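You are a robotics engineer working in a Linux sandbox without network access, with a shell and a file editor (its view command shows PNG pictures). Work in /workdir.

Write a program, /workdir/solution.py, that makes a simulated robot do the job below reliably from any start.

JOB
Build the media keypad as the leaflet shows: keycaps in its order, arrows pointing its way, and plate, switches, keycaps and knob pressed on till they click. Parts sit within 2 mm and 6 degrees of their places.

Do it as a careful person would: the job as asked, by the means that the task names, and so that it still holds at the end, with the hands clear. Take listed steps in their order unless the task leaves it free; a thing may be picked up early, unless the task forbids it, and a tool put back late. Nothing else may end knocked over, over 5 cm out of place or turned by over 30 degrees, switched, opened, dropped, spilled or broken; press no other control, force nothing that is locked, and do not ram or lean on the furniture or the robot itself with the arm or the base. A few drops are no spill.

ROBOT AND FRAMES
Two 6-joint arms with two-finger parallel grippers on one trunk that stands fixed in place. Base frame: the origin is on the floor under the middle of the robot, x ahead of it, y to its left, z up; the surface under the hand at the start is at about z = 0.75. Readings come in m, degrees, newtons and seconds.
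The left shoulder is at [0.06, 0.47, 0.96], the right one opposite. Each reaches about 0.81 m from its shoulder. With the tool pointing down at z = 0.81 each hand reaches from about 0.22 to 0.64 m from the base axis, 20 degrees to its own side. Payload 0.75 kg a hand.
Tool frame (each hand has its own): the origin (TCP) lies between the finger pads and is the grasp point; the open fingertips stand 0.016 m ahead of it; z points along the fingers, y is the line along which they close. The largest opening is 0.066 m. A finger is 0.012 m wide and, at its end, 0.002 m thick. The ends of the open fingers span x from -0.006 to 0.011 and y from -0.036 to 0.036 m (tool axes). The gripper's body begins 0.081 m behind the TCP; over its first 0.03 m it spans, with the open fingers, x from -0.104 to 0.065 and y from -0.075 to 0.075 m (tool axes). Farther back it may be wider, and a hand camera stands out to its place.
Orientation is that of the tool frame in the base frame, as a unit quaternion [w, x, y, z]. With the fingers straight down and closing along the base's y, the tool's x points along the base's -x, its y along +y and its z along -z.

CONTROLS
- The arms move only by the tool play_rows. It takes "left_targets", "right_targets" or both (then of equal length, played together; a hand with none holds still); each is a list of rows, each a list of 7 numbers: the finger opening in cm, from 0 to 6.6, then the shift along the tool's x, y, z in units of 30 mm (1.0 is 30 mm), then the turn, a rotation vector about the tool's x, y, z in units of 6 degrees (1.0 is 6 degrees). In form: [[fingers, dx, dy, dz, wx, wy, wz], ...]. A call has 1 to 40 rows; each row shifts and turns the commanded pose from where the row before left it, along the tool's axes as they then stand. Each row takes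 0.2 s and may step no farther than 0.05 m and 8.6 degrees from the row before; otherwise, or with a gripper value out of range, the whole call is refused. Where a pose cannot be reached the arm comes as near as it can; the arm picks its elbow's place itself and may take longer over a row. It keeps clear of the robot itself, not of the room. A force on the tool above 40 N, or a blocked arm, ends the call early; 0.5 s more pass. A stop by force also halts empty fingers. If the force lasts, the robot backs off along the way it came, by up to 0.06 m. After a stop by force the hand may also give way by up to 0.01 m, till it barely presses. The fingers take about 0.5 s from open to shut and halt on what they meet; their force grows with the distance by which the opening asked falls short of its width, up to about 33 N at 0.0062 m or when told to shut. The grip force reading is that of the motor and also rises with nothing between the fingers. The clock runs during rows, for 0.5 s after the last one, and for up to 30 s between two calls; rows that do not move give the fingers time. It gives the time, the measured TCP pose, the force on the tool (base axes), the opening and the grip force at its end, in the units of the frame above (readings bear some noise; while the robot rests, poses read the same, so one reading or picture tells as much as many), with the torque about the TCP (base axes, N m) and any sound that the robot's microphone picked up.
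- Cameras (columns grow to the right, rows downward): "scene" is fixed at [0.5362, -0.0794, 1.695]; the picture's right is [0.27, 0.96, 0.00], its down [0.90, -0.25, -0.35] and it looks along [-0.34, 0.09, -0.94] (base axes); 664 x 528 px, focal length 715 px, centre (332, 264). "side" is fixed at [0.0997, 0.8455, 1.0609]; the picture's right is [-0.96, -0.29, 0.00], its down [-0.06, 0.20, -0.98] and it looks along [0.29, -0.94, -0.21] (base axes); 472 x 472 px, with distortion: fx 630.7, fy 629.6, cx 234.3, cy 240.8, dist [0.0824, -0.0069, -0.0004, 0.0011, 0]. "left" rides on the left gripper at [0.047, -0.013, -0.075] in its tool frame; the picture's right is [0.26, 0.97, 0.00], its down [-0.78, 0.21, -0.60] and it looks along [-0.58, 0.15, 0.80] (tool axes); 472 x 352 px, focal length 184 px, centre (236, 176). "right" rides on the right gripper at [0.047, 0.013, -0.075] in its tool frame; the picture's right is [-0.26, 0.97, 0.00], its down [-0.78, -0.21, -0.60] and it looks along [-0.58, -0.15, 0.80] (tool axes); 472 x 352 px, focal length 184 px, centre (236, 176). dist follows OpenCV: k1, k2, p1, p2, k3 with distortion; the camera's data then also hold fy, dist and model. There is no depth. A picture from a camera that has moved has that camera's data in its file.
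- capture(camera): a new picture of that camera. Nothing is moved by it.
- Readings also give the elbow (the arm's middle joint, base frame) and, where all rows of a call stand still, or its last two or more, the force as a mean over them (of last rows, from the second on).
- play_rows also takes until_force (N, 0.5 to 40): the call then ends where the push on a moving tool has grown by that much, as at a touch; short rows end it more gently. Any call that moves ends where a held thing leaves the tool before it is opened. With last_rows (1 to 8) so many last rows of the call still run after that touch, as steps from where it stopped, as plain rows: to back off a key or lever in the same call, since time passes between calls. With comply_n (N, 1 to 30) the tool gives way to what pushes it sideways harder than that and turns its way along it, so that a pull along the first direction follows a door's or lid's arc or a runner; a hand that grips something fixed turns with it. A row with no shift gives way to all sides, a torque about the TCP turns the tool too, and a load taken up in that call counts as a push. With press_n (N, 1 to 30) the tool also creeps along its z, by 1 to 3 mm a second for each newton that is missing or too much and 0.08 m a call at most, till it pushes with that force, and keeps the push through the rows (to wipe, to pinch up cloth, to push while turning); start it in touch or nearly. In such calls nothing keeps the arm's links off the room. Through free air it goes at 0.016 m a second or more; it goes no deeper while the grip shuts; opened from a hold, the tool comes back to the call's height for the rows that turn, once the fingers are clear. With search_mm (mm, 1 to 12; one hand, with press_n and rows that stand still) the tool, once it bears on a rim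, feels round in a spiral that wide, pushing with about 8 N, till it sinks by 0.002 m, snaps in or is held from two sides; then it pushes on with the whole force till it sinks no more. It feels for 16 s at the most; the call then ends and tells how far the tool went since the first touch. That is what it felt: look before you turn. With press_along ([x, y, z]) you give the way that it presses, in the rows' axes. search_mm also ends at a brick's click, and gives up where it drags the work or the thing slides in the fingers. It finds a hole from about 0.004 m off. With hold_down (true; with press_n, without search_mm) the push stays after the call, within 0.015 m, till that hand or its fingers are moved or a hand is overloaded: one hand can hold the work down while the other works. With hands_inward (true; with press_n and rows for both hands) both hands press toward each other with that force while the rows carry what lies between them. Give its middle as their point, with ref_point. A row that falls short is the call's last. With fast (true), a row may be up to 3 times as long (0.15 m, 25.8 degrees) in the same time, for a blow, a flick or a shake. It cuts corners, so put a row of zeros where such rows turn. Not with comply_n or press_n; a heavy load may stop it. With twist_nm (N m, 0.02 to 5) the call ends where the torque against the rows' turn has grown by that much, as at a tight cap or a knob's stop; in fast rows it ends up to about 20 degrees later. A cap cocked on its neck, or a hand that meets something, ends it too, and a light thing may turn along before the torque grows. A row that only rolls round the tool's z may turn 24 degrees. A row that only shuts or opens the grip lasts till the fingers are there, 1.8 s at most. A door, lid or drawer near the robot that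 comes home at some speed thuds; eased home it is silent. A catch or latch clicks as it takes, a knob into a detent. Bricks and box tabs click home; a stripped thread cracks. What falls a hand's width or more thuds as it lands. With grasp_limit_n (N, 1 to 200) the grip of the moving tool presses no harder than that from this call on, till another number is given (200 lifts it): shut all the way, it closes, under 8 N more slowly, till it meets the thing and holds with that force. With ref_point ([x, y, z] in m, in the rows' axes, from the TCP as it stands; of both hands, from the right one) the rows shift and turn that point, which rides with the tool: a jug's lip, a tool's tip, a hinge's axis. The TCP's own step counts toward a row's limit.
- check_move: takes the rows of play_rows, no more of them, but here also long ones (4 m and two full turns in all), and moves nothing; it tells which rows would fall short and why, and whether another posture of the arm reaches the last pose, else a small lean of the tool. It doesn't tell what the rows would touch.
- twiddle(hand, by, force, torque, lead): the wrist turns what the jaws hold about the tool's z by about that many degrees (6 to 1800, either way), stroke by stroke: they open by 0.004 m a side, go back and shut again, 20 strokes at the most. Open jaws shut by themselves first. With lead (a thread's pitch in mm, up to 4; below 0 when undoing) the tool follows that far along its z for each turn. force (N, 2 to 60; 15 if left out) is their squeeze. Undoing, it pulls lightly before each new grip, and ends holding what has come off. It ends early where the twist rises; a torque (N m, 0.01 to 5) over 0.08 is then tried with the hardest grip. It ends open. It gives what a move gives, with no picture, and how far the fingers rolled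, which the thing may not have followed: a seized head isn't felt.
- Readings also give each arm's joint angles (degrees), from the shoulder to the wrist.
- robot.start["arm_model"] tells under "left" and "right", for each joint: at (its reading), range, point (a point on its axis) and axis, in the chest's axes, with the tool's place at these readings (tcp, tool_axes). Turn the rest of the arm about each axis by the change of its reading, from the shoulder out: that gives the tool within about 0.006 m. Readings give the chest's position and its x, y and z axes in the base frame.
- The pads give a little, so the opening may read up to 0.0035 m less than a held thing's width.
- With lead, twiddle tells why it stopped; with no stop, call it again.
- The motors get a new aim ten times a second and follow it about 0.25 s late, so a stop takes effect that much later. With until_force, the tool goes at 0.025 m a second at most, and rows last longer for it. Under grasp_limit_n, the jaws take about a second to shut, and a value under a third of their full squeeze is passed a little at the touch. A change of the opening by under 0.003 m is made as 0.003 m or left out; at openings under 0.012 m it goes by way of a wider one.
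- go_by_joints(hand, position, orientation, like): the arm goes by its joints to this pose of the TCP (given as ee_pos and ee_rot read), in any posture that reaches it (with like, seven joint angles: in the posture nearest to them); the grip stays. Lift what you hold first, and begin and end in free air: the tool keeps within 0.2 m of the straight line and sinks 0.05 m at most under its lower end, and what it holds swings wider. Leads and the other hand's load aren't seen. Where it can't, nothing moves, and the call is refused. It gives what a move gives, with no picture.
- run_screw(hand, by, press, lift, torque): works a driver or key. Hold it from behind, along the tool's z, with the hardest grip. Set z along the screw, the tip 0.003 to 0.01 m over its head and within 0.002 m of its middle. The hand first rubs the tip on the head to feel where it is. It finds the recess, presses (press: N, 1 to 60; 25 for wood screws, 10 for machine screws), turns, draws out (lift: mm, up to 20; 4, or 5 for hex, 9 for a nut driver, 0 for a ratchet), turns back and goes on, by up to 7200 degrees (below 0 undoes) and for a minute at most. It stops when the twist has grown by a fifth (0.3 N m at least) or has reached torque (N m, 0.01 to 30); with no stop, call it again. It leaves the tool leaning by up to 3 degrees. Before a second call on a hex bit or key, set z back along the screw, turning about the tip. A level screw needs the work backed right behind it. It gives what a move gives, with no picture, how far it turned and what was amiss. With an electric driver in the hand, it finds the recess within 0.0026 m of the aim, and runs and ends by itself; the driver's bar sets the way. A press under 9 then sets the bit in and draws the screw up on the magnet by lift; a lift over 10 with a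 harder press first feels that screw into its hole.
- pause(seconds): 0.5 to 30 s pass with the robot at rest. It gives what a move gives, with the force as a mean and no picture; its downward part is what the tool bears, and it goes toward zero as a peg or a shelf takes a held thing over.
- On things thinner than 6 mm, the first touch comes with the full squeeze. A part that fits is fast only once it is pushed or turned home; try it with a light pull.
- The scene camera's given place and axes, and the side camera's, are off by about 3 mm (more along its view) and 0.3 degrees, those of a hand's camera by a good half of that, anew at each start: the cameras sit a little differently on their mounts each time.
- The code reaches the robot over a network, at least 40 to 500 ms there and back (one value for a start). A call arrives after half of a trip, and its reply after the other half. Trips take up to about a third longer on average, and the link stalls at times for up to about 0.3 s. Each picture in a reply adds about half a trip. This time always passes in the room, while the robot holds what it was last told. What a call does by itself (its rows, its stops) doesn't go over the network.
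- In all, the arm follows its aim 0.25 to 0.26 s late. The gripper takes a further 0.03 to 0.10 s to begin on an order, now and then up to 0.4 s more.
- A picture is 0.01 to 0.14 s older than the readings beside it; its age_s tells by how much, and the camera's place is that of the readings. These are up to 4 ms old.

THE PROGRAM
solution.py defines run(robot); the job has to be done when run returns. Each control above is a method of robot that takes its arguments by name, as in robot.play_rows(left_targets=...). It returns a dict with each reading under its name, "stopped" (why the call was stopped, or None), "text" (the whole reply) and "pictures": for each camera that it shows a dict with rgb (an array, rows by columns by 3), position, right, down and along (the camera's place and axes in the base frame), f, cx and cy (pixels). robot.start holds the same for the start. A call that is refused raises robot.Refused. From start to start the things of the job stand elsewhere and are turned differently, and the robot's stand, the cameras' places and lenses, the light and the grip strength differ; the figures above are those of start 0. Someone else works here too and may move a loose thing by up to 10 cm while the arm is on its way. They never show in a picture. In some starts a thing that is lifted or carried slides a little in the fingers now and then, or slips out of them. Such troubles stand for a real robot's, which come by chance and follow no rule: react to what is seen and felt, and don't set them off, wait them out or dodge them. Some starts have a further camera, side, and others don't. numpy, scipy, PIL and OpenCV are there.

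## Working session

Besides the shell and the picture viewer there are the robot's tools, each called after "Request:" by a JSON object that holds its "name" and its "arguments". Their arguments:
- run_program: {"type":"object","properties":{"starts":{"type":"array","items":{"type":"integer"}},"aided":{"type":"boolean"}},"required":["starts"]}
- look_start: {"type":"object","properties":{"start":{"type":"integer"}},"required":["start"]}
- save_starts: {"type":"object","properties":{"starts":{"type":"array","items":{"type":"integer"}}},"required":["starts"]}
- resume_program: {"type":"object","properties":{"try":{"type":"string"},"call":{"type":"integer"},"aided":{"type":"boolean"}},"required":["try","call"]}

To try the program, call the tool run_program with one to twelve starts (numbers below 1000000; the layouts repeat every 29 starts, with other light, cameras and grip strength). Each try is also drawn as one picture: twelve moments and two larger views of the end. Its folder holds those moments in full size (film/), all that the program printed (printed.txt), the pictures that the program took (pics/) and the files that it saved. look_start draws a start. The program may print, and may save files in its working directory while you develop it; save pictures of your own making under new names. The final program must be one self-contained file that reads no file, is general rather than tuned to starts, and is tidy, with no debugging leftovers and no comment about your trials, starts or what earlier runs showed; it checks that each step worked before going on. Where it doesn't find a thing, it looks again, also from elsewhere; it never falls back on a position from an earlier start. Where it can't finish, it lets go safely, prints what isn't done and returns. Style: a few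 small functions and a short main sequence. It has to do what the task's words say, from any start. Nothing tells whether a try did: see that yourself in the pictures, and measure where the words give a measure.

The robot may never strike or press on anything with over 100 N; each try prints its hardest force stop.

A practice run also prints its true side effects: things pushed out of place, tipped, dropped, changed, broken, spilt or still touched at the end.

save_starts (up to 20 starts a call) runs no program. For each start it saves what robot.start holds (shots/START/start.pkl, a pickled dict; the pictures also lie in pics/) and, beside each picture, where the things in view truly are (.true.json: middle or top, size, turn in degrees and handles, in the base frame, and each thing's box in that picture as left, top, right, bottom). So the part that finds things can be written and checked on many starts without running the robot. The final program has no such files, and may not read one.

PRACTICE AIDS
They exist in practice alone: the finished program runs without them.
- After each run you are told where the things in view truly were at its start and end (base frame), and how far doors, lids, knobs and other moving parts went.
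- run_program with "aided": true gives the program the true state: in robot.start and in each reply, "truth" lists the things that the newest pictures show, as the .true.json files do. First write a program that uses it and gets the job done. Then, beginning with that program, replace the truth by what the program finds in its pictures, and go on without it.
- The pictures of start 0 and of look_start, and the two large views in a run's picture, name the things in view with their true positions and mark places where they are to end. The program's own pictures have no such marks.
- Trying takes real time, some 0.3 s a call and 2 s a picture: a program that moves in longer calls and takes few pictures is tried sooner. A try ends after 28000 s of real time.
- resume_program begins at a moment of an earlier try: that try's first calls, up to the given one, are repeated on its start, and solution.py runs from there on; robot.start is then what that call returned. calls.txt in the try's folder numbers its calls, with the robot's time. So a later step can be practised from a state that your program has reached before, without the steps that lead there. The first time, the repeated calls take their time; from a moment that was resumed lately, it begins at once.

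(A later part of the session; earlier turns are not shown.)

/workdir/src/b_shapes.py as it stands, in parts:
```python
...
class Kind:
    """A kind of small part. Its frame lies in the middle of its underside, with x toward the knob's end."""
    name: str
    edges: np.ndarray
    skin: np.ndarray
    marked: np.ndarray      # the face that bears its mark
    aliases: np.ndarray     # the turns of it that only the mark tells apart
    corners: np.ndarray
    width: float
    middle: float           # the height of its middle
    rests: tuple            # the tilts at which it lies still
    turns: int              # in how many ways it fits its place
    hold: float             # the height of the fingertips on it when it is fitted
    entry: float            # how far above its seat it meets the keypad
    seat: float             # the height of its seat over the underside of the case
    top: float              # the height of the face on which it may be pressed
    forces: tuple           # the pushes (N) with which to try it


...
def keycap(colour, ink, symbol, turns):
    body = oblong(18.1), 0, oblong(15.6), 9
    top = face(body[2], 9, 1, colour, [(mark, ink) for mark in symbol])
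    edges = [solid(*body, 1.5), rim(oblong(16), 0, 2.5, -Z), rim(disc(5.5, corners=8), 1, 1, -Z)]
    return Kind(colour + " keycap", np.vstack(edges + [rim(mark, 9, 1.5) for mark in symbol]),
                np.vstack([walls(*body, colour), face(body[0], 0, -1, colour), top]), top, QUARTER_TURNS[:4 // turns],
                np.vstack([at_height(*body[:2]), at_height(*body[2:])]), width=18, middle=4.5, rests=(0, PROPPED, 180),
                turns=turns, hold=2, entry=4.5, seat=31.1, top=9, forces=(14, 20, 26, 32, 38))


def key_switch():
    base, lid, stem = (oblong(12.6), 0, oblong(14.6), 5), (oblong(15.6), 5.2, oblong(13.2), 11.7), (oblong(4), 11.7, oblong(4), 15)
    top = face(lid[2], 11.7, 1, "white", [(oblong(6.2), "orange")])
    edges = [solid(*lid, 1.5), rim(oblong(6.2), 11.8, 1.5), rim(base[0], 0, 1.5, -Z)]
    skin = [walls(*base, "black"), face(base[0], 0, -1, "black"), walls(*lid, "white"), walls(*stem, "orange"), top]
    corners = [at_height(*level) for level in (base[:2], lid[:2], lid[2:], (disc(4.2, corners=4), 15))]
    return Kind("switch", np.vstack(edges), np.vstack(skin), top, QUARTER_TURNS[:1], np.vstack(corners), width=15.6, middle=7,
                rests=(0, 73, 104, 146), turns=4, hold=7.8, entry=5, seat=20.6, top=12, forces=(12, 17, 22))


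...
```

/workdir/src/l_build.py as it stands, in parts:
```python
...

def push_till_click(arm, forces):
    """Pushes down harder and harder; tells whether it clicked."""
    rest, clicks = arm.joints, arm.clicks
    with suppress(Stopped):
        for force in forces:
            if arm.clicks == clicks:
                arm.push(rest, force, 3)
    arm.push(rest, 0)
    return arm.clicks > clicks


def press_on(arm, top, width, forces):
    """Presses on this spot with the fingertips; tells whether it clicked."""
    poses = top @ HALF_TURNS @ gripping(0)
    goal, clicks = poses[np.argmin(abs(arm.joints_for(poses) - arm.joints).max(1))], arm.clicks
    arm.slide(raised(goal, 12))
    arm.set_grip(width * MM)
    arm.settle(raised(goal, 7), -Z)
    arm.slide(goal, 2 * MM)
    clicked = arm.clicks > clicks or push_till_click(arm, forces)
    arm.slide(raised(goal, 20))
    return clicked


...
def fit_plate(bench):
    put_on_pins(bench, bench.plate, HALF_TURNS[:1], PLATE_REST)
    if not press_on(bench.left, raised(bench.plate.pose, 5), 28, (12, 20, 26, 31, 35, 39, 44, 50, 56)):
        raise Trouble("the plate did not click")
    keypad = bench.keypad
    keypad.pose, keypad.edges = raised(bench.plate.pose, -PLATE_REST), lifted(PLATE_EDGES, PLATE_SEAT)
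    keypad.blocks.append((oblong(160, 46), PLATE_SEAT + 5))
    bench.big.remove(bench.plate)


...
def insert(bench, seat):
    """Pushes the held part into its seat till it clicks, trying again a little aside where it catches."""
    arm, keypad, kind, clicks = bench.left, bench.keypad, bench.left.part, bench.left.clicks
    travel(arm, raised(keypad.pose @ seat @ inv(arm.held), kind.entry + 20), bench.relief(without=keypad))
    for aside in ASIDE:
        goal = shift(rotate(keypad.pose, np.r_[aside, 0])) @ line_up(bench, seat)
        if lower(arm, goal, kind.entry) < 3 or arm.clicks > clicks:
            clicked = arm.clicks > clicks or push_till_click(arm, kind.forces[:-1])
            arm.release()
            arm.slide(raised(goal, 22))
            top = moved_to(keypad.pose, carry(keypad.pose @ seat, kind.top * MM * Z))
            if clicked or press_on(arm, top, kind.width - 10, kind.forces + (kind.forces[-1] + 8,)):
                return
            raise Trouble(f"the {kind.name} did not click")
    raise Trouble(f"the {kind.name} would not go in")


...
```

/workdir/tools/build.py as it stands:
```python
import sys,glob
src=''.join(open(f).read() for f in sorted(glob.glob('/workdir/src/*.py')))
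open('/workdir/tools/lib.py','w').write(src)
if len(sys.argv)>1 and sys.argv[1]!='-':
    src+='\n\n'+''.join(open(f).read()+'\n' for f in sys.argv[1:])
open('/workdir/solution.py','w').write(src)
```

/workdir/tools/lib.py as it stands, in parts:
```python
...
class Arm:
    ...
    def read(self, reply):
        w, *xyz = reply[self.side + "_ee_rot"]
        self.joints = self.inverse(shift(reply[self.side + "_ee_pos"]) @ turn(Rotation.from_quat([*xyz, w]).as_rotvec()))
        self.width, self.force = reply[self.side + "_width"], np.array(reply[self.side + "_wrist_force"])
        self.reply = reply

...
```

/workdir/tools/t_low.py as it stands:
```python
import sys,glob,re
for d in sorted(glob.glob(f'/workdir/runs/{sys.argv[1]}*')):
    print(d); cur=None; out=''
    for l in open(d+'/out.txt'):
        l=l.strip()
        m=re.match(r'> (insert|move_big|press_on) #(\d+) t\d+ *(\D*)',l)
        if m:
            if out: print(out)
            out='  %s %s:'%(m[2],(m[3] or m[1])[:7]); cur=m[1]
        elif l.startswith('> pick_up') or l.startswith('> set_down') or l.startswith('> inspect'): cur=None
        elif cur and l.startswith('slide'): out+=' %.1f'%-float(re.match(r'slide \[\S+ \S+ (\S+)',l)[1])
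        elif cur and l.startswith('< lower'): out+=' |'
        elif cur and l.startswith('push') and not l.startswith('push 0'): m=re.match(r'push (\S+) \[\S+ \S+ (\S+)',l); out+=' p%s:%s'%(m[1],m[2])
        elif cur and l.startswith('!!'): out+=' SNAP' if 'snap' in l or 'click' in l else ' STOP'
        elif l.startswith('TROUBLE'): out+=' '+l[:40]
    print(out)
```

```bash
cd /workdir && sed -n 15,34p runs/031_start4/out.txt | cut -c1-200; sed -n 68,80p runs/031_start4/calls.txt; echo; sed -n 18,32p runs/031_start7/out.txt | cut -c1-200;  sed -n 66,75p runs/031_start7/calls.txt; echo; sed -n 1520,1536p runs/031_start1/out.txt | cut -c1-200; sed -n 1938,1949p runs/031_start1/calls.txt
```

```text
   > lower #56 t65 left 5.800
    settle 5 [0.4 0.4 -1.1 -0.0 0.0 0.0]
    slide [0.2 -0.4 -1.0 -0.2 0.1 -0.0] F [-7.1  7.5  4.8]
    slide [-0.1 -0.1 -0.5 0.1 0.0 0.0] F [-9.8 10.7  2.8]
   < lower -0.481
 > fit_plate #65 t74 
  > move_big #65 t74  plate circuit board 3.500
   > measure_big #65 t74  circuit board
    measure_big pic3 q0.53 [0.4 -0.4 -0.1 0.5 0.0 -0.1]
   > measure_big #67 t75  plate
    measure_big pic4 q0.77 [-2.8 0.3 0.5 -0.1 -0.1 0.1]
   settle 4 [-0.2 -0.3 -0.1 0.1 -0.0 -0.1]
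   width 0.0454
   !! 78 [] stopped in row 1 (left hand): the held thing left the tool; the commanded pose is now the measured one [-1.6, 1.1, -0.8]
   TROUBLE the plate is not in the left hand as it should be
 > recover #78 t89 
  > survey #81 t93 
   TROUBLE the circuit board is not to be seen
 end #83 t97 cpu 4 pics 5
68 78.1 s play_rows
69 78.2 s capture
70 79.5 s play_rows
71 80.3 s play_rows
72 81.1 s play_rows
73 81.9 s play_rows
74 82.7 s play_rows
75 84.2 s play_rows
76 85.6 s play_rows
77 88.2 s play_rows
78 89.3 s play_rows
79 90.5 s play_rows
80 91.7 s play_rows

    slide [0.4 0.5 -2.4 -0.0 -0.0 0.0] F [-1.7  3.1  9.1]
   < lower 1.389
 > fit_plate #63 t108 
  > move_big #63 t108  plate circuit board 3.500
   > measure_big #63 t108  circuit board
    measure_big pic3 q0.47 [0.9 0.5 0.4 -0.3 0.1 -0.0]
   > measure_big #65 t109  plate
    measure_big pic4 q0.64 [-0.3 1.4 1.2 -0.0 0.1 -0.3]
   settle 2 [0.8 0.1 0.1 -0.0 -0.1 -0.1]
   width 0.0454
   !! 73 [] stopped in row 4 (left hand): the held thing left the tool; the commanded pose is now the measured one [-2.2, 1.2, 0.3]
   TROUBLE the left hand was stopped on its way: stopped in row 4 (left hand): the held thing left the tool; the commanded pose is now the measured one
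 > recover #73 t128 
  > survey #76 t133 
 > fit_plate #78 t136 
66 117.9 s play_rows
67 118.3 s capture
68 120.3 s play_rows
69 121.4 s play_rows
70 122.5 s play_rows
71 124.4 s play_rows
72 126.1 s play_rows
73 128.2 s play_rows
74 129.7 s play_rows
75 131.3 s play_rows

   slide [-1.0 -0.2 1.2 -0.1 -0.1 0.0] F [-0.5 -1.5  5.1]
  > inspect #1931 t2805  Thing(white keycap [339.  18. 767.])
   pic619 white  0.80 T0 | white  0.80 T0 | white  0.62 T1 | white  0.62 T1 | white  0.62 T1
  < Thing(white keycap [338.  16. 766.] T0) True
  > choose_grasp #1936 t2816  Thing(white keycap [338.  16. 766.] T0)
  < choose_grasp left [-3.5 0.0 18.0 -180.0 0.0 0.0] True
  > pick_up #1936 t2816  left Thing(white keycap [338.  16. 766.] T0)
   pick_up pic620 q0.43 [-2.0 -0.1 -0.0 -0.1 -0.3 0.4]
   settle 1 [-0.2 0.0 -1.3 -0.3 -0.1 -0.1]
   slide [-0.9 0.7 0.3 -0.3 -0.4 0.1] F [-0.8  1.9  3.8]
   settle 2 [3.6 -1.3 -4.0 -0.0 0.4 0.1]
   width 0.0151
   !! 1947 [] stopped in row 2 (left hand): the held thing left the tool; the commanded pose is now the measured one [1.7, -2.4, 0.8]
   TROUBLE the white keycap is not in the left hand as it should be
 > recover #1948 t2831 
  > survey #1951 t2835 
 > fit_small #1953 t2838  white keycap 3.050
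1938 2823.1 s play_rows
1939 2823.1 s capture
1940 2824.3 s play_rows
1941 2825.0 s play_rows
1942 2825.8 s play_rows
1943 2827.3 s play_rows
1944 2828.1 s play_rows
1945 2828.8 s play_rows
1946 2829.8 s play_rows
1947 2831.2 s play_rows
1948 2831.2 s capture
1949 2832.2 s play_rows
```

```bash
cd /workdir && python3 - <<'EOF'
import re
def sub(f,a,b,n=1):
    s=open(f).read(); assert s.count(a)>=1,(f,a); open(f,'w').write(s.replace(a,b))
sub('src/b_shapes.py','    forces: tuple           # the pushes (N) with which to try it\n','')
sub('src/b_shapes.py',', forces=(14, 20, 26, 32, 38))',')')
sub('src/b_shapes.py',', forces=(12, 17, 22))',')')
sub('src/l_build.py','''def push_till_click(arm, forces):
    """Pushes down harder and harder; tells whether it clicked."""
    rest, clicks = arm.joints, arm.clicks
    with suppress(Stopped):
        for force in forces:
''','''def push_till_click(arm, most):
    """Pushes down harder and harder, with up to about `most` newtons; tells whether it clicked."""
    rest, clicks = arm.joints, arm.clicks
    with suppress(Stopped):
        for force in range(14, most + 1, 6):
''')
sub('src/l_build.py','def press_on(arm, top, width, forces):','def press_on(arm, top, width):')
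sub('src/l_build.py','arm.clicks > clicks or push_till_click(arm, forces)','arm.clicks > clicks or push_till_click(arm, 56)')
sub('src/l_build.py',', 28, (12, 20, 26, 31, 35, 39, 44, 50, 56)):',', 28):')
sub('src/l_build.py','push_till_click(arm, kind.forces[:-1])','push_till_click(arm, 32)')
sub('src/l_build.py',', kind.width - 10, kind.forces + (kind.forces[-1] + 8,)):',', kind.width - 10):')
EOF
python3 tools/build.py exp/trace.py
```

```text
(no output)
```

Request:
{"name": "run_program", "arguments": {"starts": [4,1,19,0,14,17,26,10], "aided": true}}

```text
start 4: the program ran to its end; ended at 1694 s after 1143 calls; force stops 1, the hardest at 42 N; side effects: none; picture: runs/041_start4/film.png
truly, at the start (base frame, m): keypad case middle [0.408, 0.062, 0.774], turned 32.0 degrees; keypad circuit board middle [0.425, 0.269, 0.779], turned -88.0 degrees; switch plate middle [0.335, 0.265, 0.771], turned -88.0 degrees; key switch middle [0.289, -0.067, 0.768], turned 174.0 degrees; key switch middle [0.312, -0.191, 0.768], turned 168.0 degrees; key switch middle [0.481, -0.1, 0.768], turned 12.0 degrees; key switch middle [0.49, -0.211, 0.768], turned -9.0 degrees; key switch middle [0.498, -0.144, 0.768], turned -90.0 degrees; keycap middle [0.435, -0.038, 0.765], turned 72.0 degrees; keycap middle [0.376, -0.053, 0.765], turned -61.0 degrees; keycap middle [0.417, -0.102, 0.765], turned 46.0 degrees; keycap middle [0.443, -0.247, 0.754], turned 8.0 degrees; keycap middle [0.492, -0.061, 0.765], turned 30.0 degrees; knurled knob middle [0.37, -0.243, 0.76], turned 1.0 degrees; project board middle [0.387, 0.072, 0.759], turned -88.0 degrees; leaflet middle [0.618, 0.06, 0.883], turned -90.0 degrees
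truly, at the end (base frame, m): keypad case middle [0.404, 0.067, 0.774], turned 33.0 degrees; keypad circuit board middle [0.403, 0.067, 0.79], turned -147.0 degrees; switch plate middle [0.404, 0.067, 0.784], turned -147.0 degrees; key switch middle [0.449, 0.096, 0.789], turned -57.0 degrees; key switch middle [0.433, 0.086, 0.789], turned -56.0 degrees; key switch middle [0.385, 0.054, 0.789], turned -57.0 degrees; key switch middle [0.401, 0.065, 0.789], turned -57.0 degrees; key switch middle [0.417, 0.075, 0.789], turned -147.0 degrees; keycap middle [0.449, 0.096, 0.797], turned -147.0 degrees; keycap middle [0.433, 0.086, 0.797], turned -147.0 degrees; keycap middle [0.417, 0.075, 0.797], turned -147.0 degrees; keycap middle [0.401, 0.065, 0.797], turned -57.0 degrees; keycap middle [0.385, 0.054, 0.797], turned -57.0 degrees; knurled knob middle [0.36, 0.038, 0.796], turned -8.0 degrees; ruler middle [0.311, 0.572, 0.751], turned -93.0 degrees; steel parts dish middle [0.43, 0.46, 0.771], turned 0.0 degrees
#191 the switch has turned in the fingers
#1036 the red keycap did not click
end #1143

start 1: the program ran to its end; ended at 1573 s after 1064 calls; force stops 0; side effects: none; picture: runs/041_start1/film.png
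truly, at the start (base frame, m): keypad case middle [0.3, 0.072, 0.774], turned -148.0 degrees; keypad circuit board middle [0.386, 0.24, 0.779], turned -89.0 degrees; switch plate middle [0.296, 0.238, 0.771], turned -89.0 degrees; key switch middle [0.407, 0.004, 0.768], turned 7.0 degrees; key switch middle [0.221, -0.102, 0.757], turned -63.0 degrees; key switch middle [0.213, -0.15, 0.757], turned 74.0 degrees; key switch middle [0.338, -0.176, 0.768], turned -44.0 degrees; key switch middle [0.219, -0.195, 0.757], turned 7.0 degrees; keycap middle [0.372, -0.232, 0.765], turned -52.0 degrees; keycap middle [0.28, -0.238, 0.765], turned 123.0 degrees; keycap middle [0.363, -0.08, 0.765], turned 19.0 degrees; keycap middle [0.386, -0.176, 0.765], turned 87.0 degrees; keycap middle [0.43, -0.065, 0.765], turned -160.0 degrees; knurled knob middle [0.36, -0.023, 0.769], turned 42.0 degrees; project board middle [0.345, 0.044, 0.759], turned -89.0 degrees; leaflet middle [0.568, 0.06, 0.883], turned -90.0 degrees
truly, at the end (base frame, m): keypad case middle [0.299, 0.074, 0.774], turned -149.0 degrees; keypad circuit board middle [0.299, 0.074, 0.79], turned 31.0 degrees; switch plate middle [0.299, 0.074, 0.784], turned 31.0 degrees; key switch middle [0.286, 0.066, 0.789], turned 121.0 degrees; key switch middle [0.253, 0.047, 0.789], turned 31.0 degrees; key switch middle [0.269, 0.056, 0.789], turned 31.0 degrees; key switch middle [0.302, 0.076, 0.789], turned 122.0 degrees; key switch middle [0.319, 0.086, 0.789], turned 31.0 degrees; keycap middle [0.253, 0.047, 0.797], turned 31.0 degrees; keycap middle [0.269, 0.056, 0.797], turned 32.0 degrees; keycap middle [0.286, 0.066, 0.797], turned 30.0 degrees; keycap middle [0.302, 0.076, 0.797], turned -59.0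 degrees; keycap middle [0.319, 0.086, 0.797], turned -151.0 degrees; knurled knob middle [0.343, 0.101, 0.796], turned 165.0 degrees; ruler middle [0.26, 0.548, 0.751], turned -91.0 degrees; steel parts dish middle [0.381, 0.459, 0.771], turned 7.0 degrees
#430 the switch has turned in the fingers
#535 the switch is not in the left hand as it should be
end #1064

start 19: the program ran to its end; ended at 843 s after 488 calls; force stops 0; side effects: none; picture: runs/041_start19/film.png
truly, at the start (base frame, m): keypad case middle [0.444, 0.155, 0.774], turned -90.0 degrees; keypad circuit board middle [0.435, 0.35, 0.779], turned -90.0 degrees; switch plate middle [0.345, 0.351, 0.771], turned -90.0 degrees; key switch middle [0.441, 0.046, 0.768], turned -146.0 degrees; key switch middle [0.458, -0.102, 0.768], turned -37.0 degrees; key switch middle [0.341, -0.191, 0.757], turned -1.0 degrees; key switch middle [0.302, 0.024, 0.768], turned 73.0 degrees; key switch middle [0.332, -0.081, 0.77], turned -90.0 degrees; keycap middle [0.396, 0.043, 0.765], turned 129.0 degrees; keycap middle [0.404, -0.033, 0.765], turned 132.0 degrees; keycap middle [0.396, 0.086, 0.765], turned 37.0 degrees; keycap middle [0.355, 0.126, 0.765], turned -95.0 degrees; keycap middle [0.297, -0.09, 0.765], turned -30.0 degrees; knurled knob middle [0.385, -0.131, 0.769], turned 67.0 degrees; project board middle [0.389, 0.155, 0.759], turned -90.0 degrees; leaflet middle [0.618, 0.16, 0.883], turned -90.0 degrees
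truly, at the end (base frame, m): keypad case middle [0.444, 0.155, 0.774], turned -90.0 degrees; keypad circuit board middle [0.444, 0.155, 0.79], turned 90.0 degrees; switch plate middle [0.444, 0.155, 0.784], turned 90.0 degrees; key switch middle [0.444, 0.101, 0.789], turned 179.0 degrees; key switch middle [0.444, 0.158, 0.789], turned 0.0 degrees; key switch middle [0.444, 0.12, 0.789], turned 89.0 degrees; key switch middle [0.444, 0.139, 0.789], turned -90.0 degrees; key switch middle [0.333, -0.081, 0.77], turned -90.0 degrees; keycap middle [0.396, 0.043, 0.765], turned 129.0 degrees; keycap middle [0.404, -0.033, 0.765], turned 132.0 degrees; keycap middle [0.396, 0.086, 0.765], turned 37.0 degrees; keycap middle [0.355, 0.126, 0.765], turned -95.0 degrees; keycap middle [0.376, 0.002, 0.765], turned -120.0 degrees; knurled knob middle [0.385, -0.131, 0.769], turned 67.0 degrees; steel parts dish middle [0.42, 0.553, 0.771], turned -1.0 degrees; ruler middle [0.301, 0.692, 0.751], turned -87.0 degrees
#389 no hand can get at the switch
#408 no hand can get at the switch
#427 no hand can get at the switch
#446 no hand can get at the switch
#465 no hand can get at the switch
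#484 no hand can get at the switch
Stopped, as no hand can get at the switch. Not done: switch 5, the blue keycap, the green keycap, the yellow keycap, the white keycap, the red keycap, the knob
end #488

start 0: the program ran to its end; ended at 1153 s after 732 calls; force stops 0; side effects: none; picture: runs/041_start0/film.png
truly, at the start (base frame, m): keypad case middle [0.351, 0.094, 0.774], turned 3.0 degrees; keypad circuit board middle [0.385, 0.255, 0.779], turned -90.0 degrees; switch plate middle [0.295, 0.255, 0.771], turned -90.0 degrees; key switch middle [0.256, -0.157, 0.768], turned -98.0 degrees; key switch middle [0.247, 0.016, 0.768], turned 154.0 degrees; key switch middle [0.226, 0.127, 0.757], turned 175.0 degrees; key switch middle [0.223, -0.247, 0.757], turned 48.0 degrees; key switch middle [0.462, -0.039, 0.757], turned 90.0 degrees; keycap middle [0.415, -0.104, 0.765], turned 30.0 degrees; keycap middle [0.416, -0.053, 0.765], turned -170.0 degrees; keycap middle [0.349, -0.014, 0.765], turned 167.0 degrees; keycap middle [0.436, 0.017, 0.765], turned 20.0 degrees; keycap middle [0.229, -0.044, 0.762], turned -109.0 degrees; knurled knob middle [0.309, -0.234, 0.769], turned -143.0 degrees; project board middle [0.34, 0.06, 0.759], turned -90.0 degrees; leaflet middle [0.568, 0.06, 0.883], turned -90.0 degrees
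truly, at the end (base frame, m): keypad case middle [0.349, 0.098, 0.774], turned 5.0 degrees; keypad circuit board middle [0.349, 0.099, 0.79], turned -175.0 degrees; switch plate middle [0.349, 0.098, 0.784], turned -175.0 degrees; key switch middle [0.384, 0.101, 0.789], turned 95.0 degrees; key switch middle [0.346, 0.098, 0.789], turned 95.0 degrees; key switch middle [0.327, 0.096, 0.789], turned 4.0 degrees; key switch middle [0.365, 0.1, 0.789], turned 95.0 degrees; key switch middle [0.403, 0.103, 0.789], turned 5.0 degrees; keycap middle [0.403, 0.103, 0.797], turned -175.0 degrees; keycap middle [0.384, 0.101, 0.797], turned -175.0 degrees; keycap middle [0.365, 0.1, 0.797], turned -175.0 degrees; keycap middle [0.346, 0.098, 0.797], turned 95.0 degrees; keycap middle [0.327, 0.096, 0.797], turned 95.0 degrees; knurled knob middle [0.297, 0.094, 0.796], turned -107.0 degrees; ruler middle [0.25, 0.538, 0.751], turned -91.0 degrees; steel parts dish middle [0.388, 0.449, 0.771], turned 1.0 degrees
#602 the red keycap is no longer where it was
end #732

start 14: the program ran to its end; ended at 1254 s after 794 calls; force stops 0; side effects: none; picture: runs/041_start14/film.png
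truly, at the start (base frame, m): keypad case middle [0.267, 0.228, 0.774], turned 89.0 degrees; keypad circuit board middle [0.385, 0.405, 0.779], turned -90.0 degrees; switch plate middle [0.295, 0.405, 0.771], turned -90.0 degrees; key switch middle [0.315, -0.035, 0.768], turned 6.0 degrees; key switch middle [0.422, 0.007, 0.768], turned -104.0 degrees; key switch middle [0.459, 0.072, 0.757], turned -99.0 degrees; key switch middle [0.343, -0.083, 0.768], turned -35.0 degrees; key switch middle [0.22, 0.01, 0.758], turned 115.0 degrees; keycap middle [0.286, -0.114, 0.754], turned -90.0 degrees; keycap middle [0.313, 0.02, 0.765], turned 168.0 degrees; keycap middle [0.244, -0.046, 0.765], turned -13.0 degrees; keycap middle [0.438, -0.063, 0.765], turned 152.0 degrees; keycap middle [0.379, -0.077, 0.765], turned 63.0 degrees; knurled knob middle [0.365, -0.009, 0.769], turned 141.0 degrees; project board middle [0.34, 0.21, 0.759], turned -90.0 degrees; leaflet middle [0.568, 0.21, 0.883], turned -90.0 degrees
truly, at the end (base frame, m): keypad case middle [0.263, 0.231, 0.774], turned 91.0 degrees; keypad circuit board middle [0.264, 0.231, 0.79], turned -90.0 degrees; switch plate middle [0.263, 0.231, 0.784], turned -89.0 degrees; key switch middle [0.263, 0.246, 0.789], turned 1.0 degrees; key switch middle [0.264, 0.208, 0.789], turned -179.0 degrees; key switch middle [0.263, 0.285, 0.789], turned -180.0 degrees; key switch middle [0.263, 0.227, 0.789], turned 90.0 degrees; key switch middle [0.263, 0.265, 0.789], turned -179.0 degrees; keycap middle [0.263, 0.285, 0.797], turned -90.0 degrees; keycap middle [0.263, 0.265, 0.797], turned -90.0 degrees; keycap middle [0.263, 0.246, 0.797], turned -90.0 degrees; keycap middle [0.263, 0.227, 0.797],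 turned -90.0 degrees; keycap middle [0.264, 0.208, 0.797], turned -179.0 degrees; knurled knob middle [0.264, 0.179, 0.796], turned 160.0 degrees; steel parts dish middle [0.38, 0.61, 0.771], turned 0.0 degrees; ruler middle [0.251, 0.696, 0.751], turned -90.0 degrees
#368 the switch has turned in the fingers
end #794

start 17: the program ran to its end; ended at 1295 s after 803 calls; force stops 0; side effects: none; picture: runs/041_start17/film.png
truly, at the start (base frame, m): keypad case middle [0.376, 0.121, 0.774], turned 5.0 degrees; keypad circuit board middle [0.423, 0.26, 0.779], turned -89.0 degrees; switch plate middle [0.333, 0.258, 0.771], turned -89.0 degrees; key switch middle [0.3, -0.131, 0.768], turned -90.0 degrees; key switch middle [0.473, 0.032, 0.768], turned 35.0 degrees; key switch middle [0.313, 0.035, 0.768], turned -15.0 degrees; key switch middle [0.374, -0.013, 0.768], turned 18.0 degrees; key switch middle [0.319, -0.215, 0.768], turned 14.0 degrees; keycap middle [0.386, -0.224, 0.765], turned 72.0 degrees; keycap middle [0.505, -0.196, 0.754], turned -169.0 degrees; keycap middle [0.441, -0.255, 0.754], turned -160.0 degrees; keycap middle [0.428, 0.025, 0.765], turned 16.0 degrees; keycap middle [0.473, -0.225, 0.765], turned -16.0 degrees; knurled knob middle [0.506, -0.111, 0.76], turned -88.0 degrees; project board middle [0.382, 0.064, 0.759], turned -89.0 degrees; leaflet middle [0.618, 0.06, 0.883], turned -90.0 degrees
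truly, at the end (base frame, m): keypad case middle [0.374, 0.128, 0.774], turned 8.0 degrees; keypad circuit board middle [0.374, 0.128, 0.79], turned -172.0 degrees; switch plate middle [0.374, 0.128, 0.784], turned -172.0 degrees; key switch middle [0.389, 0.13, 0.789], turned 98.0 degrees; key switch middle [0.408, 0.133, 0.789], turned -173.0 degrees; key switch middle [0.371, 0.127, 0.789], turned -83.0 degrees; key switch middle [0.352, 0.125, 0.789], turned -172.0 degrees; key switch middle [0.427, 0.135, 0.789], turned 7.0 degrees; keycap middle [0.427, 0.135, 0.797], turned -172.0 degrees; keycap middle [0.408, 0.133, 0.797], turned -172.0 degrees; keycap middle [0.389, 0.13, 0.797], turned -173.0 degrees; keycap middle [0.371, 0.127, 0.797], turned 98.0 degrees; keycap middle [0.352, 0.125, 0.797], turned -82.0 degrees; knurled knob middle [0.322, 0.12, 0.796], turned 79.0 degrees; ruler middle [0.29, 0.562, 0.751], turned -91.0 degrees; steel parts dish middle [0.44, 0.454, 0.771], turned 2.0 degrees
#122 the switch is no longer where it was
end #803

start 26: the program ran to its end; ended at 1149 s after 818 calls; force stops 0; side effects: none; picture: runs/041_start26/film.png
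truly, at the start (base frame, m): keypad case middle [0.477, 0.254, 0.774], turned 175.0 degrees; keypad circuit board middle [0.535, 0.405, 0.779], turned -90.0 degrees; switch plate middle [0.445, 0.405, 0.771], turned -90.0 degrees; key switch middle [0.531, -0.047, 0.768], turned 80.0 degrees; key switch middle [0.542, 0.084, 0.768], turned 123.0 degrees; key switch middle [0.523, -0.114, 0.757], turned 145.0 degrees; key switch middle [0.503, 0.114, 0.768], turned -52.0 degrees; key switch middle [0.483, 0.154, 0.768], turned -178.0 degrees; keycap middle [0.399, 0.004, 0.765], turned -127.0 degrees; keycap middle [0.521, 0.041, 0.765], turned 29.0 degrees; keycap middle [0.422, 0.167, 0.765], turned 74.0 degrees; keycap middle [0.623, -0.032, 0.754], turned 95.0 degrees; keycap middle [0.59, 0.092, 0.765], turned 25.0 degrees; knurled knob middle [0.465, -0.044, 0.769], turned 178.0 degrees; project board middle [0.49, 0.21, 0.759], turned -90.0 degrees; precision screwdriver middle [0.723, -0.072, 0.756], turned -6.0 degrees
truly, at the end (base frame, m): keypad case middle [0.474, 0.255, 0.774], turned 175.0 degrees; keypad circuit board middle [0.474, 0.255, 0.79], turned 175.0 degrees; switch plate middle [0.474, 0.255, 0.784], turned 175.0 degrees; key switch middle [0.452, 0.257, 0.789], turned 175.0 degrees; key switch middle [0.49, 0.254, 0.789], turned 176.0 degrees; key switch middle [0.509, 0.252, 0.789], turned -5.0 degrees; key switch middle [0.528, 0.25, 0.789], turned 85.0 degrees; key switch middle [0.471, 0.255, 0.789], turned 86.0 degrees; keycap middle [0.528, 0.25, 0.797], turned 176.0 degrees; keycap middle [0.509, 0.252, 0.797], turned 177.0 degrees; keycap middle [0.49, 0.254, 0.797], turned 175.0 degrees; keycap middle [0.471, 0.255,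 0.797], turned -5.0 degrees; keycap middle [0.452, 0.257, 0.797], turned -94.0 degrees; knurled knob middle [0.422, 0.259, 0.796], turned 106.0 degrees; ruler middle [0.394, 0.695, 0.751], turned -91.0 degrees; steel parts dish middle [0.529, 0.604, 0.771], turned 7.0 degrees
#158 the left arm was stopped: stopped in row 2 (left hand): the held thing left the tool; the commanded pose is now the measured one
#271 the switch is not in the left hand as it should be
end #818

start 10: the program ran to its end; ended at 1336 s after 937 calls; force stops 0; side effects: none; picture: runs/041_start10/film.png
truly, at the start (base frame, m): keypad case middle [0.32, 0.224, 0.774], turned -5.0 degrees; keypad circuit board middle [0.385, 0.405, 0.779], turned -90.0 degrees; switch plate middle [0.295, 0.405, 0.771], turned -90.0 degrees; key switch middle [0.205, 0.303, 0.757], turned 154.0 degrees; key switch middle [0.42, 0.113, 0.768], turned 42.0 degrees; key switch middle [0.371, -0.063, 0.768], turned -171.0 degrees; key switch middle [0.32, 0.022, 0.768], turned 154.0 degrees; key switch middle [0.412, 0.012, 0.768], turned 44.0 degrees; keycap middle [0.344, 0.107, 0.765], turned -144.0 degrees; keycap middle [0.299, 0.168, 0.765], turned 63.0 degrees; keycap middle [0.336, -0.065, 0.765], turned 21.0 degrees; keycap middle [0.209, -0.053, 0.754], turned 170.0 degrees; keycap middle [0.432, 0.075, 0.765], turned 110.0 degrees; knurled knob middle [0.353, 0.152, 0.769], turned -95.0 degrees; project board middle [0.34, 0.21, 0.759], turned -90.0 degrees; steel parts dish middle [0.38, 0.61, 0.771], turned 0.0 degrees
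truly, at the end (base frame, m): keypad case middle [0.319, 0.225, 0.774], turned -5.0 degrees; keypad circuit board middle [0.319, 0.225, 0.79], turned -5.0 degrees; switch plate middle [0.319, 0.225, 0.784], turned -5.0 degrees; key switch middle [0.303, 0.227, 0.789], turned -95.0 degrees; key switch middle [0.284, 0.228, 0.789], turned 85.0 degrees; key switch middle [0.322, 0.225, 0.789], turned -5.0 degrees; key switch middle [0.265, 0.23, 0.789], turned -6.0 degrees; keycap middle [0.265, 0.23, 0.797], turned -5.0 degrees; keycap middle [0.284, 0.228, 0.797], turned -5.0 degrees; keycap middle [0.303, 0.227, 0.797], turned -5.0 degrees; keycap middle [0.322, 0.225, 0.797], turned -6.0 degrees; keycap middle [0.341, 0.223, 0.797], turned 86.0 degrees; knurled knob middle [0.37, 0.221, 0.796], turned -116.0 degrees; steel parts dish middle [0.38, 0.61, 0.771], turned 0.0 degrees; ruler middle [0.253, 0.691, 0.751], turned -90.0 degrees; project board middle [0.34, 0.21, 0.759], turned -90.0 degrees
#51 the circuit board is no longer where it was
#479 the switch has turned in the fingers
end #937
```

```bash
cd /workdir; for d in runs/041*; do echo $d $(stat -c %y $d/solution.py | cut -c12-19) $(stat -c %y $d/out.txt | cut -c12-19) $(tail -1 $d/out.txt | cut -c1-60); done; python3 tools/t_low.py 041 | cut -c1-200
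```

```text
runs/041_start0 10:20:15 10:44:13 end #732 t1153 cpu 64 pics 110
runs/041_start1 10:20:26 10:51:39 end #1064 t1572 cpu 87 pics 143
runs/041_start10 10:20:27 10:47:38 end #937 t1336 cpu 91 pics 141
runs/041_start14 10:20:27 10:46:08 end #794 t1254 cpu 69 pics 113
runs/041_start17 10:20:27 10:46:49 end #803 t1295 cpu 71 pics 117
runs/041_start19 10:20:15 10:37:28 end #488 t843 cpu 65 pics 76
runs/041_start26 10:20:15 10:44:18 end #818 t1149 cpu 65 pics 118
runs/041_start4 10:20:15 10:54:09 end #1143 t1694 cpu 95 pics 158
/workdir/runs/041_start0
  45 circuit: 0.4 0.7 5.5 | -0.8 0.9 |
  75 plate k: 1.0 -0.4 1.8 |
  99 left : 0.1 p14:0.1 p20:0.2 p26:0.4 p32:0.4 SNAP p38:1.3
  187 insert: 0.5 2.4 | SNAP p14:1.3
  242 insert: 0.4 2.2 | SNAP p14:1.1
  298 insert: -1.1 2.5 | SNAP p14:1.0
  324 insert: 1.0 1.8 | SNAP p14:0.9
  354 insert: 0.1 1.8 | p14:0.3 SNAP p20:1.1
  411 insert: -0.2 1.8 | p14:0.3 SNAP p20:1.4
  467 insert: -1.1 1.6 | p14:0.3 p20:0.4 p26:0.6 SNAP p32:1.7
  497 insert: -0.9 2.0 | SNAP p14:1.4
  522 insert: -1.1 1.8 | SNAP p14:1.2 TROUBLE the red keycap is no longer wher
  623 insert: 0.2 0.4 | p14:0.2 SNAP p20:0.9
  701 insert: -0.7 0.9 | p14:0.4 p20:1.1 p26:1.2 p32:1.7
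  717 left : 1.3 p14:0.1 p20:0.2 p26:0.2 p32:0.3 SNAP p38:1.2
/workdir/runs/041_start1
  45 circuit: 0.3 1.1 0.6 |
  75 plate k: -0.3 1.6 2.9 |
  102 left : 0.6 p14:1.2 p20:1.3 SNAP p26:2.3
  190 insert: 0.9 4.7 | 0.3 3.9 | 0.5 1.9 | SNAP p14:1.2
  300 insert: -0.3 2.3 | SNAP p14:1.4
  426 insert: TROUBLE the switch has turned in the fin
  473 insert: -1.0 3.0 | SNAP p14:1.4 TROUBLE the switch is not in the left ha
  620 insert: 1.5 3.7 | SNAP p14:1.1
  652 insert: 1.7 5.7 | 1.2 2.2 | SNAP p14:1.1
  724 insert: -1.2 1.2 | p14:1.0 p20:1.6 p26:1.8 SNAP p32:2.5
  788 insert: 4.8 7.5 | 0.4 1.4 | p14:2.1 p20:2.5 p26:2.7 p32:2.9 SNAP
  866 insert: -0.3 1.4 | p14:1.0 p20:1.4 SNAP p26:2.5
  921 insert: 0.4 1.9 | p14:0.3 p20:0.9 p26:1.0 p32:1.4
  939 left : 2.0 p14:0.3 p20:0.4 p26:0.5 SNAP p32:1.6
  1002 insert: 0.3 1.4 | p14:0.2 p20:0.6 SNAP p26:1.5
  1030 insert: 1.2 1.7 | p14:1.2 p20:1.9 p26:2.2 p32:3.0
  1048 left : 2.8 p14:0.1 p20:0.2 p26:0.4 SNAP p32:1.6
/workdir/runs/041_start10
  45 circuit: TROUBLE the circuit board is no longer w
  62 circuit: -0.9 -0.5 4.3 |
  84 circuit: -0.9 2.0 6.6 | -0.4 2.5 |
  124 plate k: 0.1 0.4 2.3 |
  151 left : 1.4 p14:1.0 p20:0.9 p26:1.0 p32:1.5 SNAP p38:2.1
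  196 insert: 0.8 4.8 | -0.3 1.4 | SNAP p14:0.8
  296 insert: -0.2 1.9 | SNAP p14:1.2
  327 insert: -0.0 SNAP 1.9 |
  360 insert: 0.4 1.3 | SNAP p14:1.1
  475 insert: TROUBLE the switch has turned in the fin
  524 insert: 0.6 1.5 | SNAP p14:0.8
  550 insert: 1.3 2.1 | p14:0.2 SNAP p20:1.1
  585 insert: 0.8 1.1 | p14:0.4 SNAP p20:1.3
  661 insert: -1.2 1.5 | p14:0.1 p20:0.3 SNAP p26:1.1
  854 insert: -0.3 1.6 | p14:0.1 p20:0.2 SNAP p26:1.0
  888 insert: -0.0 1.4 | p14:0.5 p20:1.1 SNAP p26:1.9
  918 insert: 0.9 0.9 | p14:0.8 p20:1.0 p26:1.2 SNAP p32:1.8
/workdir/runs/041_start14
  45 circuit: 0.1 -0.9 1.1 |
  70 plate k: -0.9 2.5 4.6 | 0.4 1.7 |
  108 left : 1.4 p14:0.2 p20:0.3 SNAP p26:1.0
  190 insert: 1.2 3.2 | p14:0.0 p20:0.0 p26:0.1 p32:0.2
  206 left : 1.2 SNAP p14:1.0
  265 insert: -0.0 1.1 | SNAP p14:1.0
  304 insert: 0.4 1.1 | SNAP p14:1.1
  364 insert: TROUBLE the switch has turned in the fin
  403 insert: 0.7 2.0 | SNAP p14:1.2
  451 insert: -0.2 1.5 | SNAP p14:0.6
  537 insert: -0.1 0.3 | p14:0.5 p20:0.4 SNAP p26:1.2
  568 insert: 0.1 0.3 | p14:0.5 p20:0.5 SNAP p26:1.4
  601 insert: 1.5 2.5 | p14:0.2 p20:0.3 SNAP p26:0.9
  661 insert: -0.1 0.8 | p14:0.5 SNAP p20:1.4
  726 insert: -0.2 0.4 | p14:0.9 p20:1.1 SNAP p26:1.8
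  763 insert: -0.7 3.9 | p14:0.1 p20:0.0 p26:0.1 p32:0.1
  779 left : 1.8 p14:0.3 p20:0.3 SNAP p26:1.2
/workdir/runs/041_start17
  45 circuit: -1.5 0.6 2.7 |
  71 plate k: -0.4 0.5 1.5 |
  97 left : 2.2 p14:0.2 p20:0.4 p26:0.5 SNAP p32:1.5 TROUBLE the switch is no longer where it
  176 insert: 0.7 2.4 | SNAP p14:0.6
  234 insert: 0.3 2.5 | p14:-0.0 p20:-0.0 p26:-0.0 p32:-0.0
  252 left : 2.6 SNAP p14:1.0
  303 insert: 0.5 2.0 | p14:1.1 p20:1.2 p26:1.1 SNAP p32:1.2
  333 insert: 0.2 1.7 | SNAP p14:0.9
  395 insert: 1.3 5.3 | 0.4 2.0 | p14:0.0 p20:0.1 p26:0.1 p32:0.1
  417 left : 2.5 SNAP p14:0.8
  474 insert: -0.8 0.4 | p14:0.3 p20:0.5 SNAP p26:1.1
  535 insert: 0.3 0.5 | p14:0.7 SNAP p20:1.6
  627 insert: 0.3 -0.2 | p14:0.2 p20:0.5 SNAP p26:1.4
  650 insert: -0.8 1.4 | p14:0.2 p20:0.3 SNAP p26:1.2
  709 insert: 0.4 1.0 | p14:0.5 p20:0.6 p26:0.7 SNAP p32:1.5
  788 insert: -0.7 0.4 | p14:0.3 SNAP p20:1.1
/workdir/runs/041_start19
  45 circuit: -1.1 0.3 1.5 |
  72 plate k: -0.5 -0.8 1.6 |
  103 left : 0.6 p14:0.3 p20:0.6 SNAP p26:1.3
  135 insert: 1.9 5.8 | 0.7 4.4 | 3.2 7.2 | 3.1 7.1 | 0.6 4.4 | 4.6 8.4 | 2.9 6.9 | 0.9 3.4 | SNAP p14:1.2
  251 insert: -0.5 1.9 | SNAP p14:0.7
  285 insert: 0.3 0.7 | SNAP p14:1.4
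  342 insert: -0.6 1.3 | SNAP p14:0.9 TROUBLE no hand can get at the switch TROUBLE no hand can get at the switch TROUBLE no hand can get at the switch TROUBLE no hand can get at the switch TROUBLE no
/workdir/runs/041_start26
  45 circuit: -0.2 -0.0 0.7 |
  69 plate k: 0.1 1.4 1.7 |
  97 left : 0.1 p14:0.3 p20:0.6 SNAP p26:1.4
  125 insert: -1.0 1.3 | SNAP p14:1.4
  157 insert: STOP TROUBLE the left arm was stopped: stoppe
  238 insert: 0.4 2.2 | p14:1.8 SNAP p20:2.7 TROUBLE the switch is not in the left ha
  324 insert: 0.2 1.1 | p14:0.5 SNAP p20:1.4
  362 insert: 0.9 4.8 | 0.6 2.1 | p14:0.3 SNAP p20:1.4
  454 insert: 0.4 1.7 | p14:0.4 SNAP p20:1.1
  488 insert: -0.5 0.9 | p14:0.3 p20:0.5 p26:0.4 SNAP p32:1.9
  543 insert: -0.3 1.1 | p14:0.3 SNAP p20:1.4
  575 insert: -0.9 1.1 | p14:0.4 p20:0.8 p26:1.0 SNAP p32:1.7 0.9
  679 insert: 0.8 3.0 | p14:0.1 p20:0.2 SNAP p26:4.1
  737 insert: 1.2 0.7 | p14:0.8 p20:1.2 SNAP p26:2.2
  801 insert: -0.5 0.5 | p14:0.4 SNAP p20:1.6
/workdir/runs/041_start4
  45 circuit: 0.1 1.0 5.3 | -0.8 1.1 |
  85 plate k: 0.2 1.0 2.4 |
  114 left : 0.4 p14:0.6 SNAP p20:1.7
  178 insert: 1.4 5.2 | TROUBLE the switch has turned in the fin
  260 insert: 2.6 5.4 | 1.1 2.5 | SNAP p14:1.1
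  324 insert: 1.2 2.3 | SNAP p14:1.8
  435 insert: -0.5 1.6 | SNAP p14:1.2
  498 insert: 1.5 5.1 | 1.3 3.7 | p14:1.6 SNAP p20:2.6
  539 insert: 3.4 6.5 | 2.5 6.4 | -0.2 2.7 | SNAP p14:0.9
  620 insert: 0.1 2.1 | p14:0.3 p20:0.4 p26:0.5 SNAP p32:1.8
  687 insert: -0.4 0.7 | p14:0.4 p20:0.5 SNAP p26:1.5
  759 insert: 1.1 1.5 | p14:0.6 p20:0.9 SNAP p26:2.0
  940 insert: -1.7 1.3 | p14:0.2 p20:0.4 p26:0.6 SNAP p32:2.1
  1005 insert: -1.2 2.0 | p14:0.0 p20:0.1 p26:0.5 p32:1.8
  1019 left : 2.0 p14:6.6 p20:7.0 p26:7.0 p32:7.0 p38:7.2 p44:7.3 STOP TROUBLE the red keycap did not click
  1059 insert: -1.1 0.9 | p14:1.0 SNAP p20:1.6
  1125 insert: -0.5 1.6 | p14:0.4 SNAP p20:0.6
```

```bash
cd /workdir && for s in 4 1 14 10; do echo == $s; grep -n -B16 "has turned" runs/041_start$s/out.txt | cut -c1-150 | grep -v "settle\|> lower"; done
```

```text
== 4
86-  > pick_up #168 t235  left Thing(switch [307.  94. 768.] T0)
87-   reach_for pic18 q0.58 [-0.1 -0.3 0.0 -0.2 -0.0 -0.0]
89-   slide [0.4 -1.3 0.5 0.3 0.0 0.1] F [-2.2  3.8  3.2]
90-   width 0.0144
91-   measure_held pic19 q0.51 [0.6 0.2 -0.2 -0.1 0.0 0.1]
92-  > insert #178 t245 
93-   measure_held pic20 q0.54 [-0.7 -0.0 0.9 -0.0 1.0 0.1]
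94-   line_up pic20 q0.74 [0.1 -0.3 -0.4 0.1 0.1 0.0]
97-    slide [-2.6 1.1 -1.4 -0.5 0.1 0.1] F [-12.2  11.1   4.7]
98-    slide [-2.5 -0.2 -5.2 -0.4 -0.1 -0.1] F [-2.4  3.8  9.3]
99-   < lower 4.187
100-   measure_held pic21 q0.54 [-0.3 -0.2 0.6 0.2 0.0 -0.2]
101-   line_up pic21 q0.75 [-0.4 -0.0 0.1 0.1 0.2 -0.1]
102:   TROUBLE the switch has turned in the fingers
== 1
236-   slide [0.1 -0.2 -0.4 -0.1 -0.0 -0.3] F [-6.9  5.7  4.8]
237-  < set_down Thing(switch [409. 110. 769.])
238-  > inspect #406 t598  Thing(switch [409. 110. 769.])
239-   pic53 switch 0.57 T0 | switch 0.57 T0 | switch 0.40 T3 | switch 0.40 T3 | switch 0.40 T3
240-  < Thing(switch [409. 112. 768.] T0) True
241-  > choose_grasp #412 t605  Thing(switch [409. 112. 768.] T0) 9
242-  < choose_grasp left [-0.0 -3.5 23.8 127.3 127.3 -0.0] 0.196
243-  > pick_up #412 t605  left Thing(switch [409. 112. 768.] T0)
244-   reach_for pic54 q0.44 [-0.1 0.0 0.0 0.0 -0.0 0.7]
246-   slide [-1.4 0.7 -0.4 0.1 -0.3 -0.1] F [ 0.  -1.7  3.8]
247-   width 0.0145
248-   measure_held pic55 q0.51 [0.1 0.2 0.5 -0.7 -0.3 -0.3]
249-  > insert #426 t626 
250-   measure_held pic56 q0.52 [-0.0 0.8 0.8 1.2 -0.1 -0.1]
251-   line_up pic56 q0.43 [0.3 0.4 -0.7 0.1 -0.3 -0.0]
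252:   TROUBLE the switch has turned in the fingers
== 14
207-   slide [0.0 1.1 -0.8 -0.2 -0.2 0.1] F [-2.8 -5.1  3.1]
208-  < set_down Thing(switch [331.  51. 768.])
209-  > inspect #345 t533  Thing(switch [331.  51. 768.])
210-   pic46 switch 0.86 T0 | switch 0.85 T0 | switch 0.68 T2 | switch 0.68 T2 | switch 0.68 T2
211-  < Thing(switch [330.  50. 768.] T0) True
212-  > choose_grasp #353 t547  Thing(switch [330.  50. 768.] T0) 3
213-  < choose_grasp left [0.0 3.5 23.8 -127.3 127.3 0.0] 0.197
214-  > pick_up #353 t547  left Thing(switch [330.  50. 768.] T0)
215-   reach_for pic47 q0.55 [-0.1 1.0 0.0 0.1 -0.1 -0.1]
217-   slide [0.3 0.8 1.2 -0.4 0.1 -0.4] F [-0.5  1.2  3.1]
218-   width 0.0143
219-   measure_held pic48 q0.55 [-0.1 0.9 -0.5 1.5 0.1 0.4]
220-  > insert #364 t562 
221-   measure_held pic49 q0.64 [0.1 -1.1 1.1 -2.5 0.4 0.2]
222-   line_up pic49 q0.73 [-0.2 -0.6 -0.3 -0.0 0.1 0.0]
223:   TROUBLE the switch has turned in the fingers
== 10
281-   slide [-0.3 -1.4 0.3 -0.0 -0.1 -0.3] F [-6.2 -7.9  3.7]
282-  < set_down Thing(switch [332.  48. 769.])
283-  > inspect #453 t621  Thing(switch [332.  48. 769.])
284-   pic64 switch 0.91 T0 | switch 0.91 T0 | switch 0.74 T0 | switch 0.74 T1 | switch 0.74 T0
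285-  < Thing(switch [337.  49. 768.] T0) True
286-  > choose_grasp #461 t634  Thing(switch [337.  49. 768.] T0) 9
287-  < choose_grasp left [-0.0 -3.5 23.8 127.3 127.3 -0.0] 0.218
288-  > pick_up #461 t634  left Thing(switch [337.  49. 768.] T0)
289-   reach_for pic65 q0.68 [-0.3 -0.4 0.0 0.0 0.0 0.1]
291-   slide [-0.6 -1.0 1.1 0.3 0.0 -0.1] F [-1.   1.8  2.9]
292-   width 0.0143
293-   measure_held pic66 q0.55 [-0.0 -1.0 -0.0 -1.6 -0.0 0.2]
294-  > insert #475 t655 
295-   measure_held pic67 q0.59 [-0.0 0.5 0.3 1.2 -0.0 0.1]
296-   line_up pic67 q0.73 [-0.1 0.4 -0.3 -0.1 0.0 0.1]
297:   TROUBLE the switch has turned in the fingers
```

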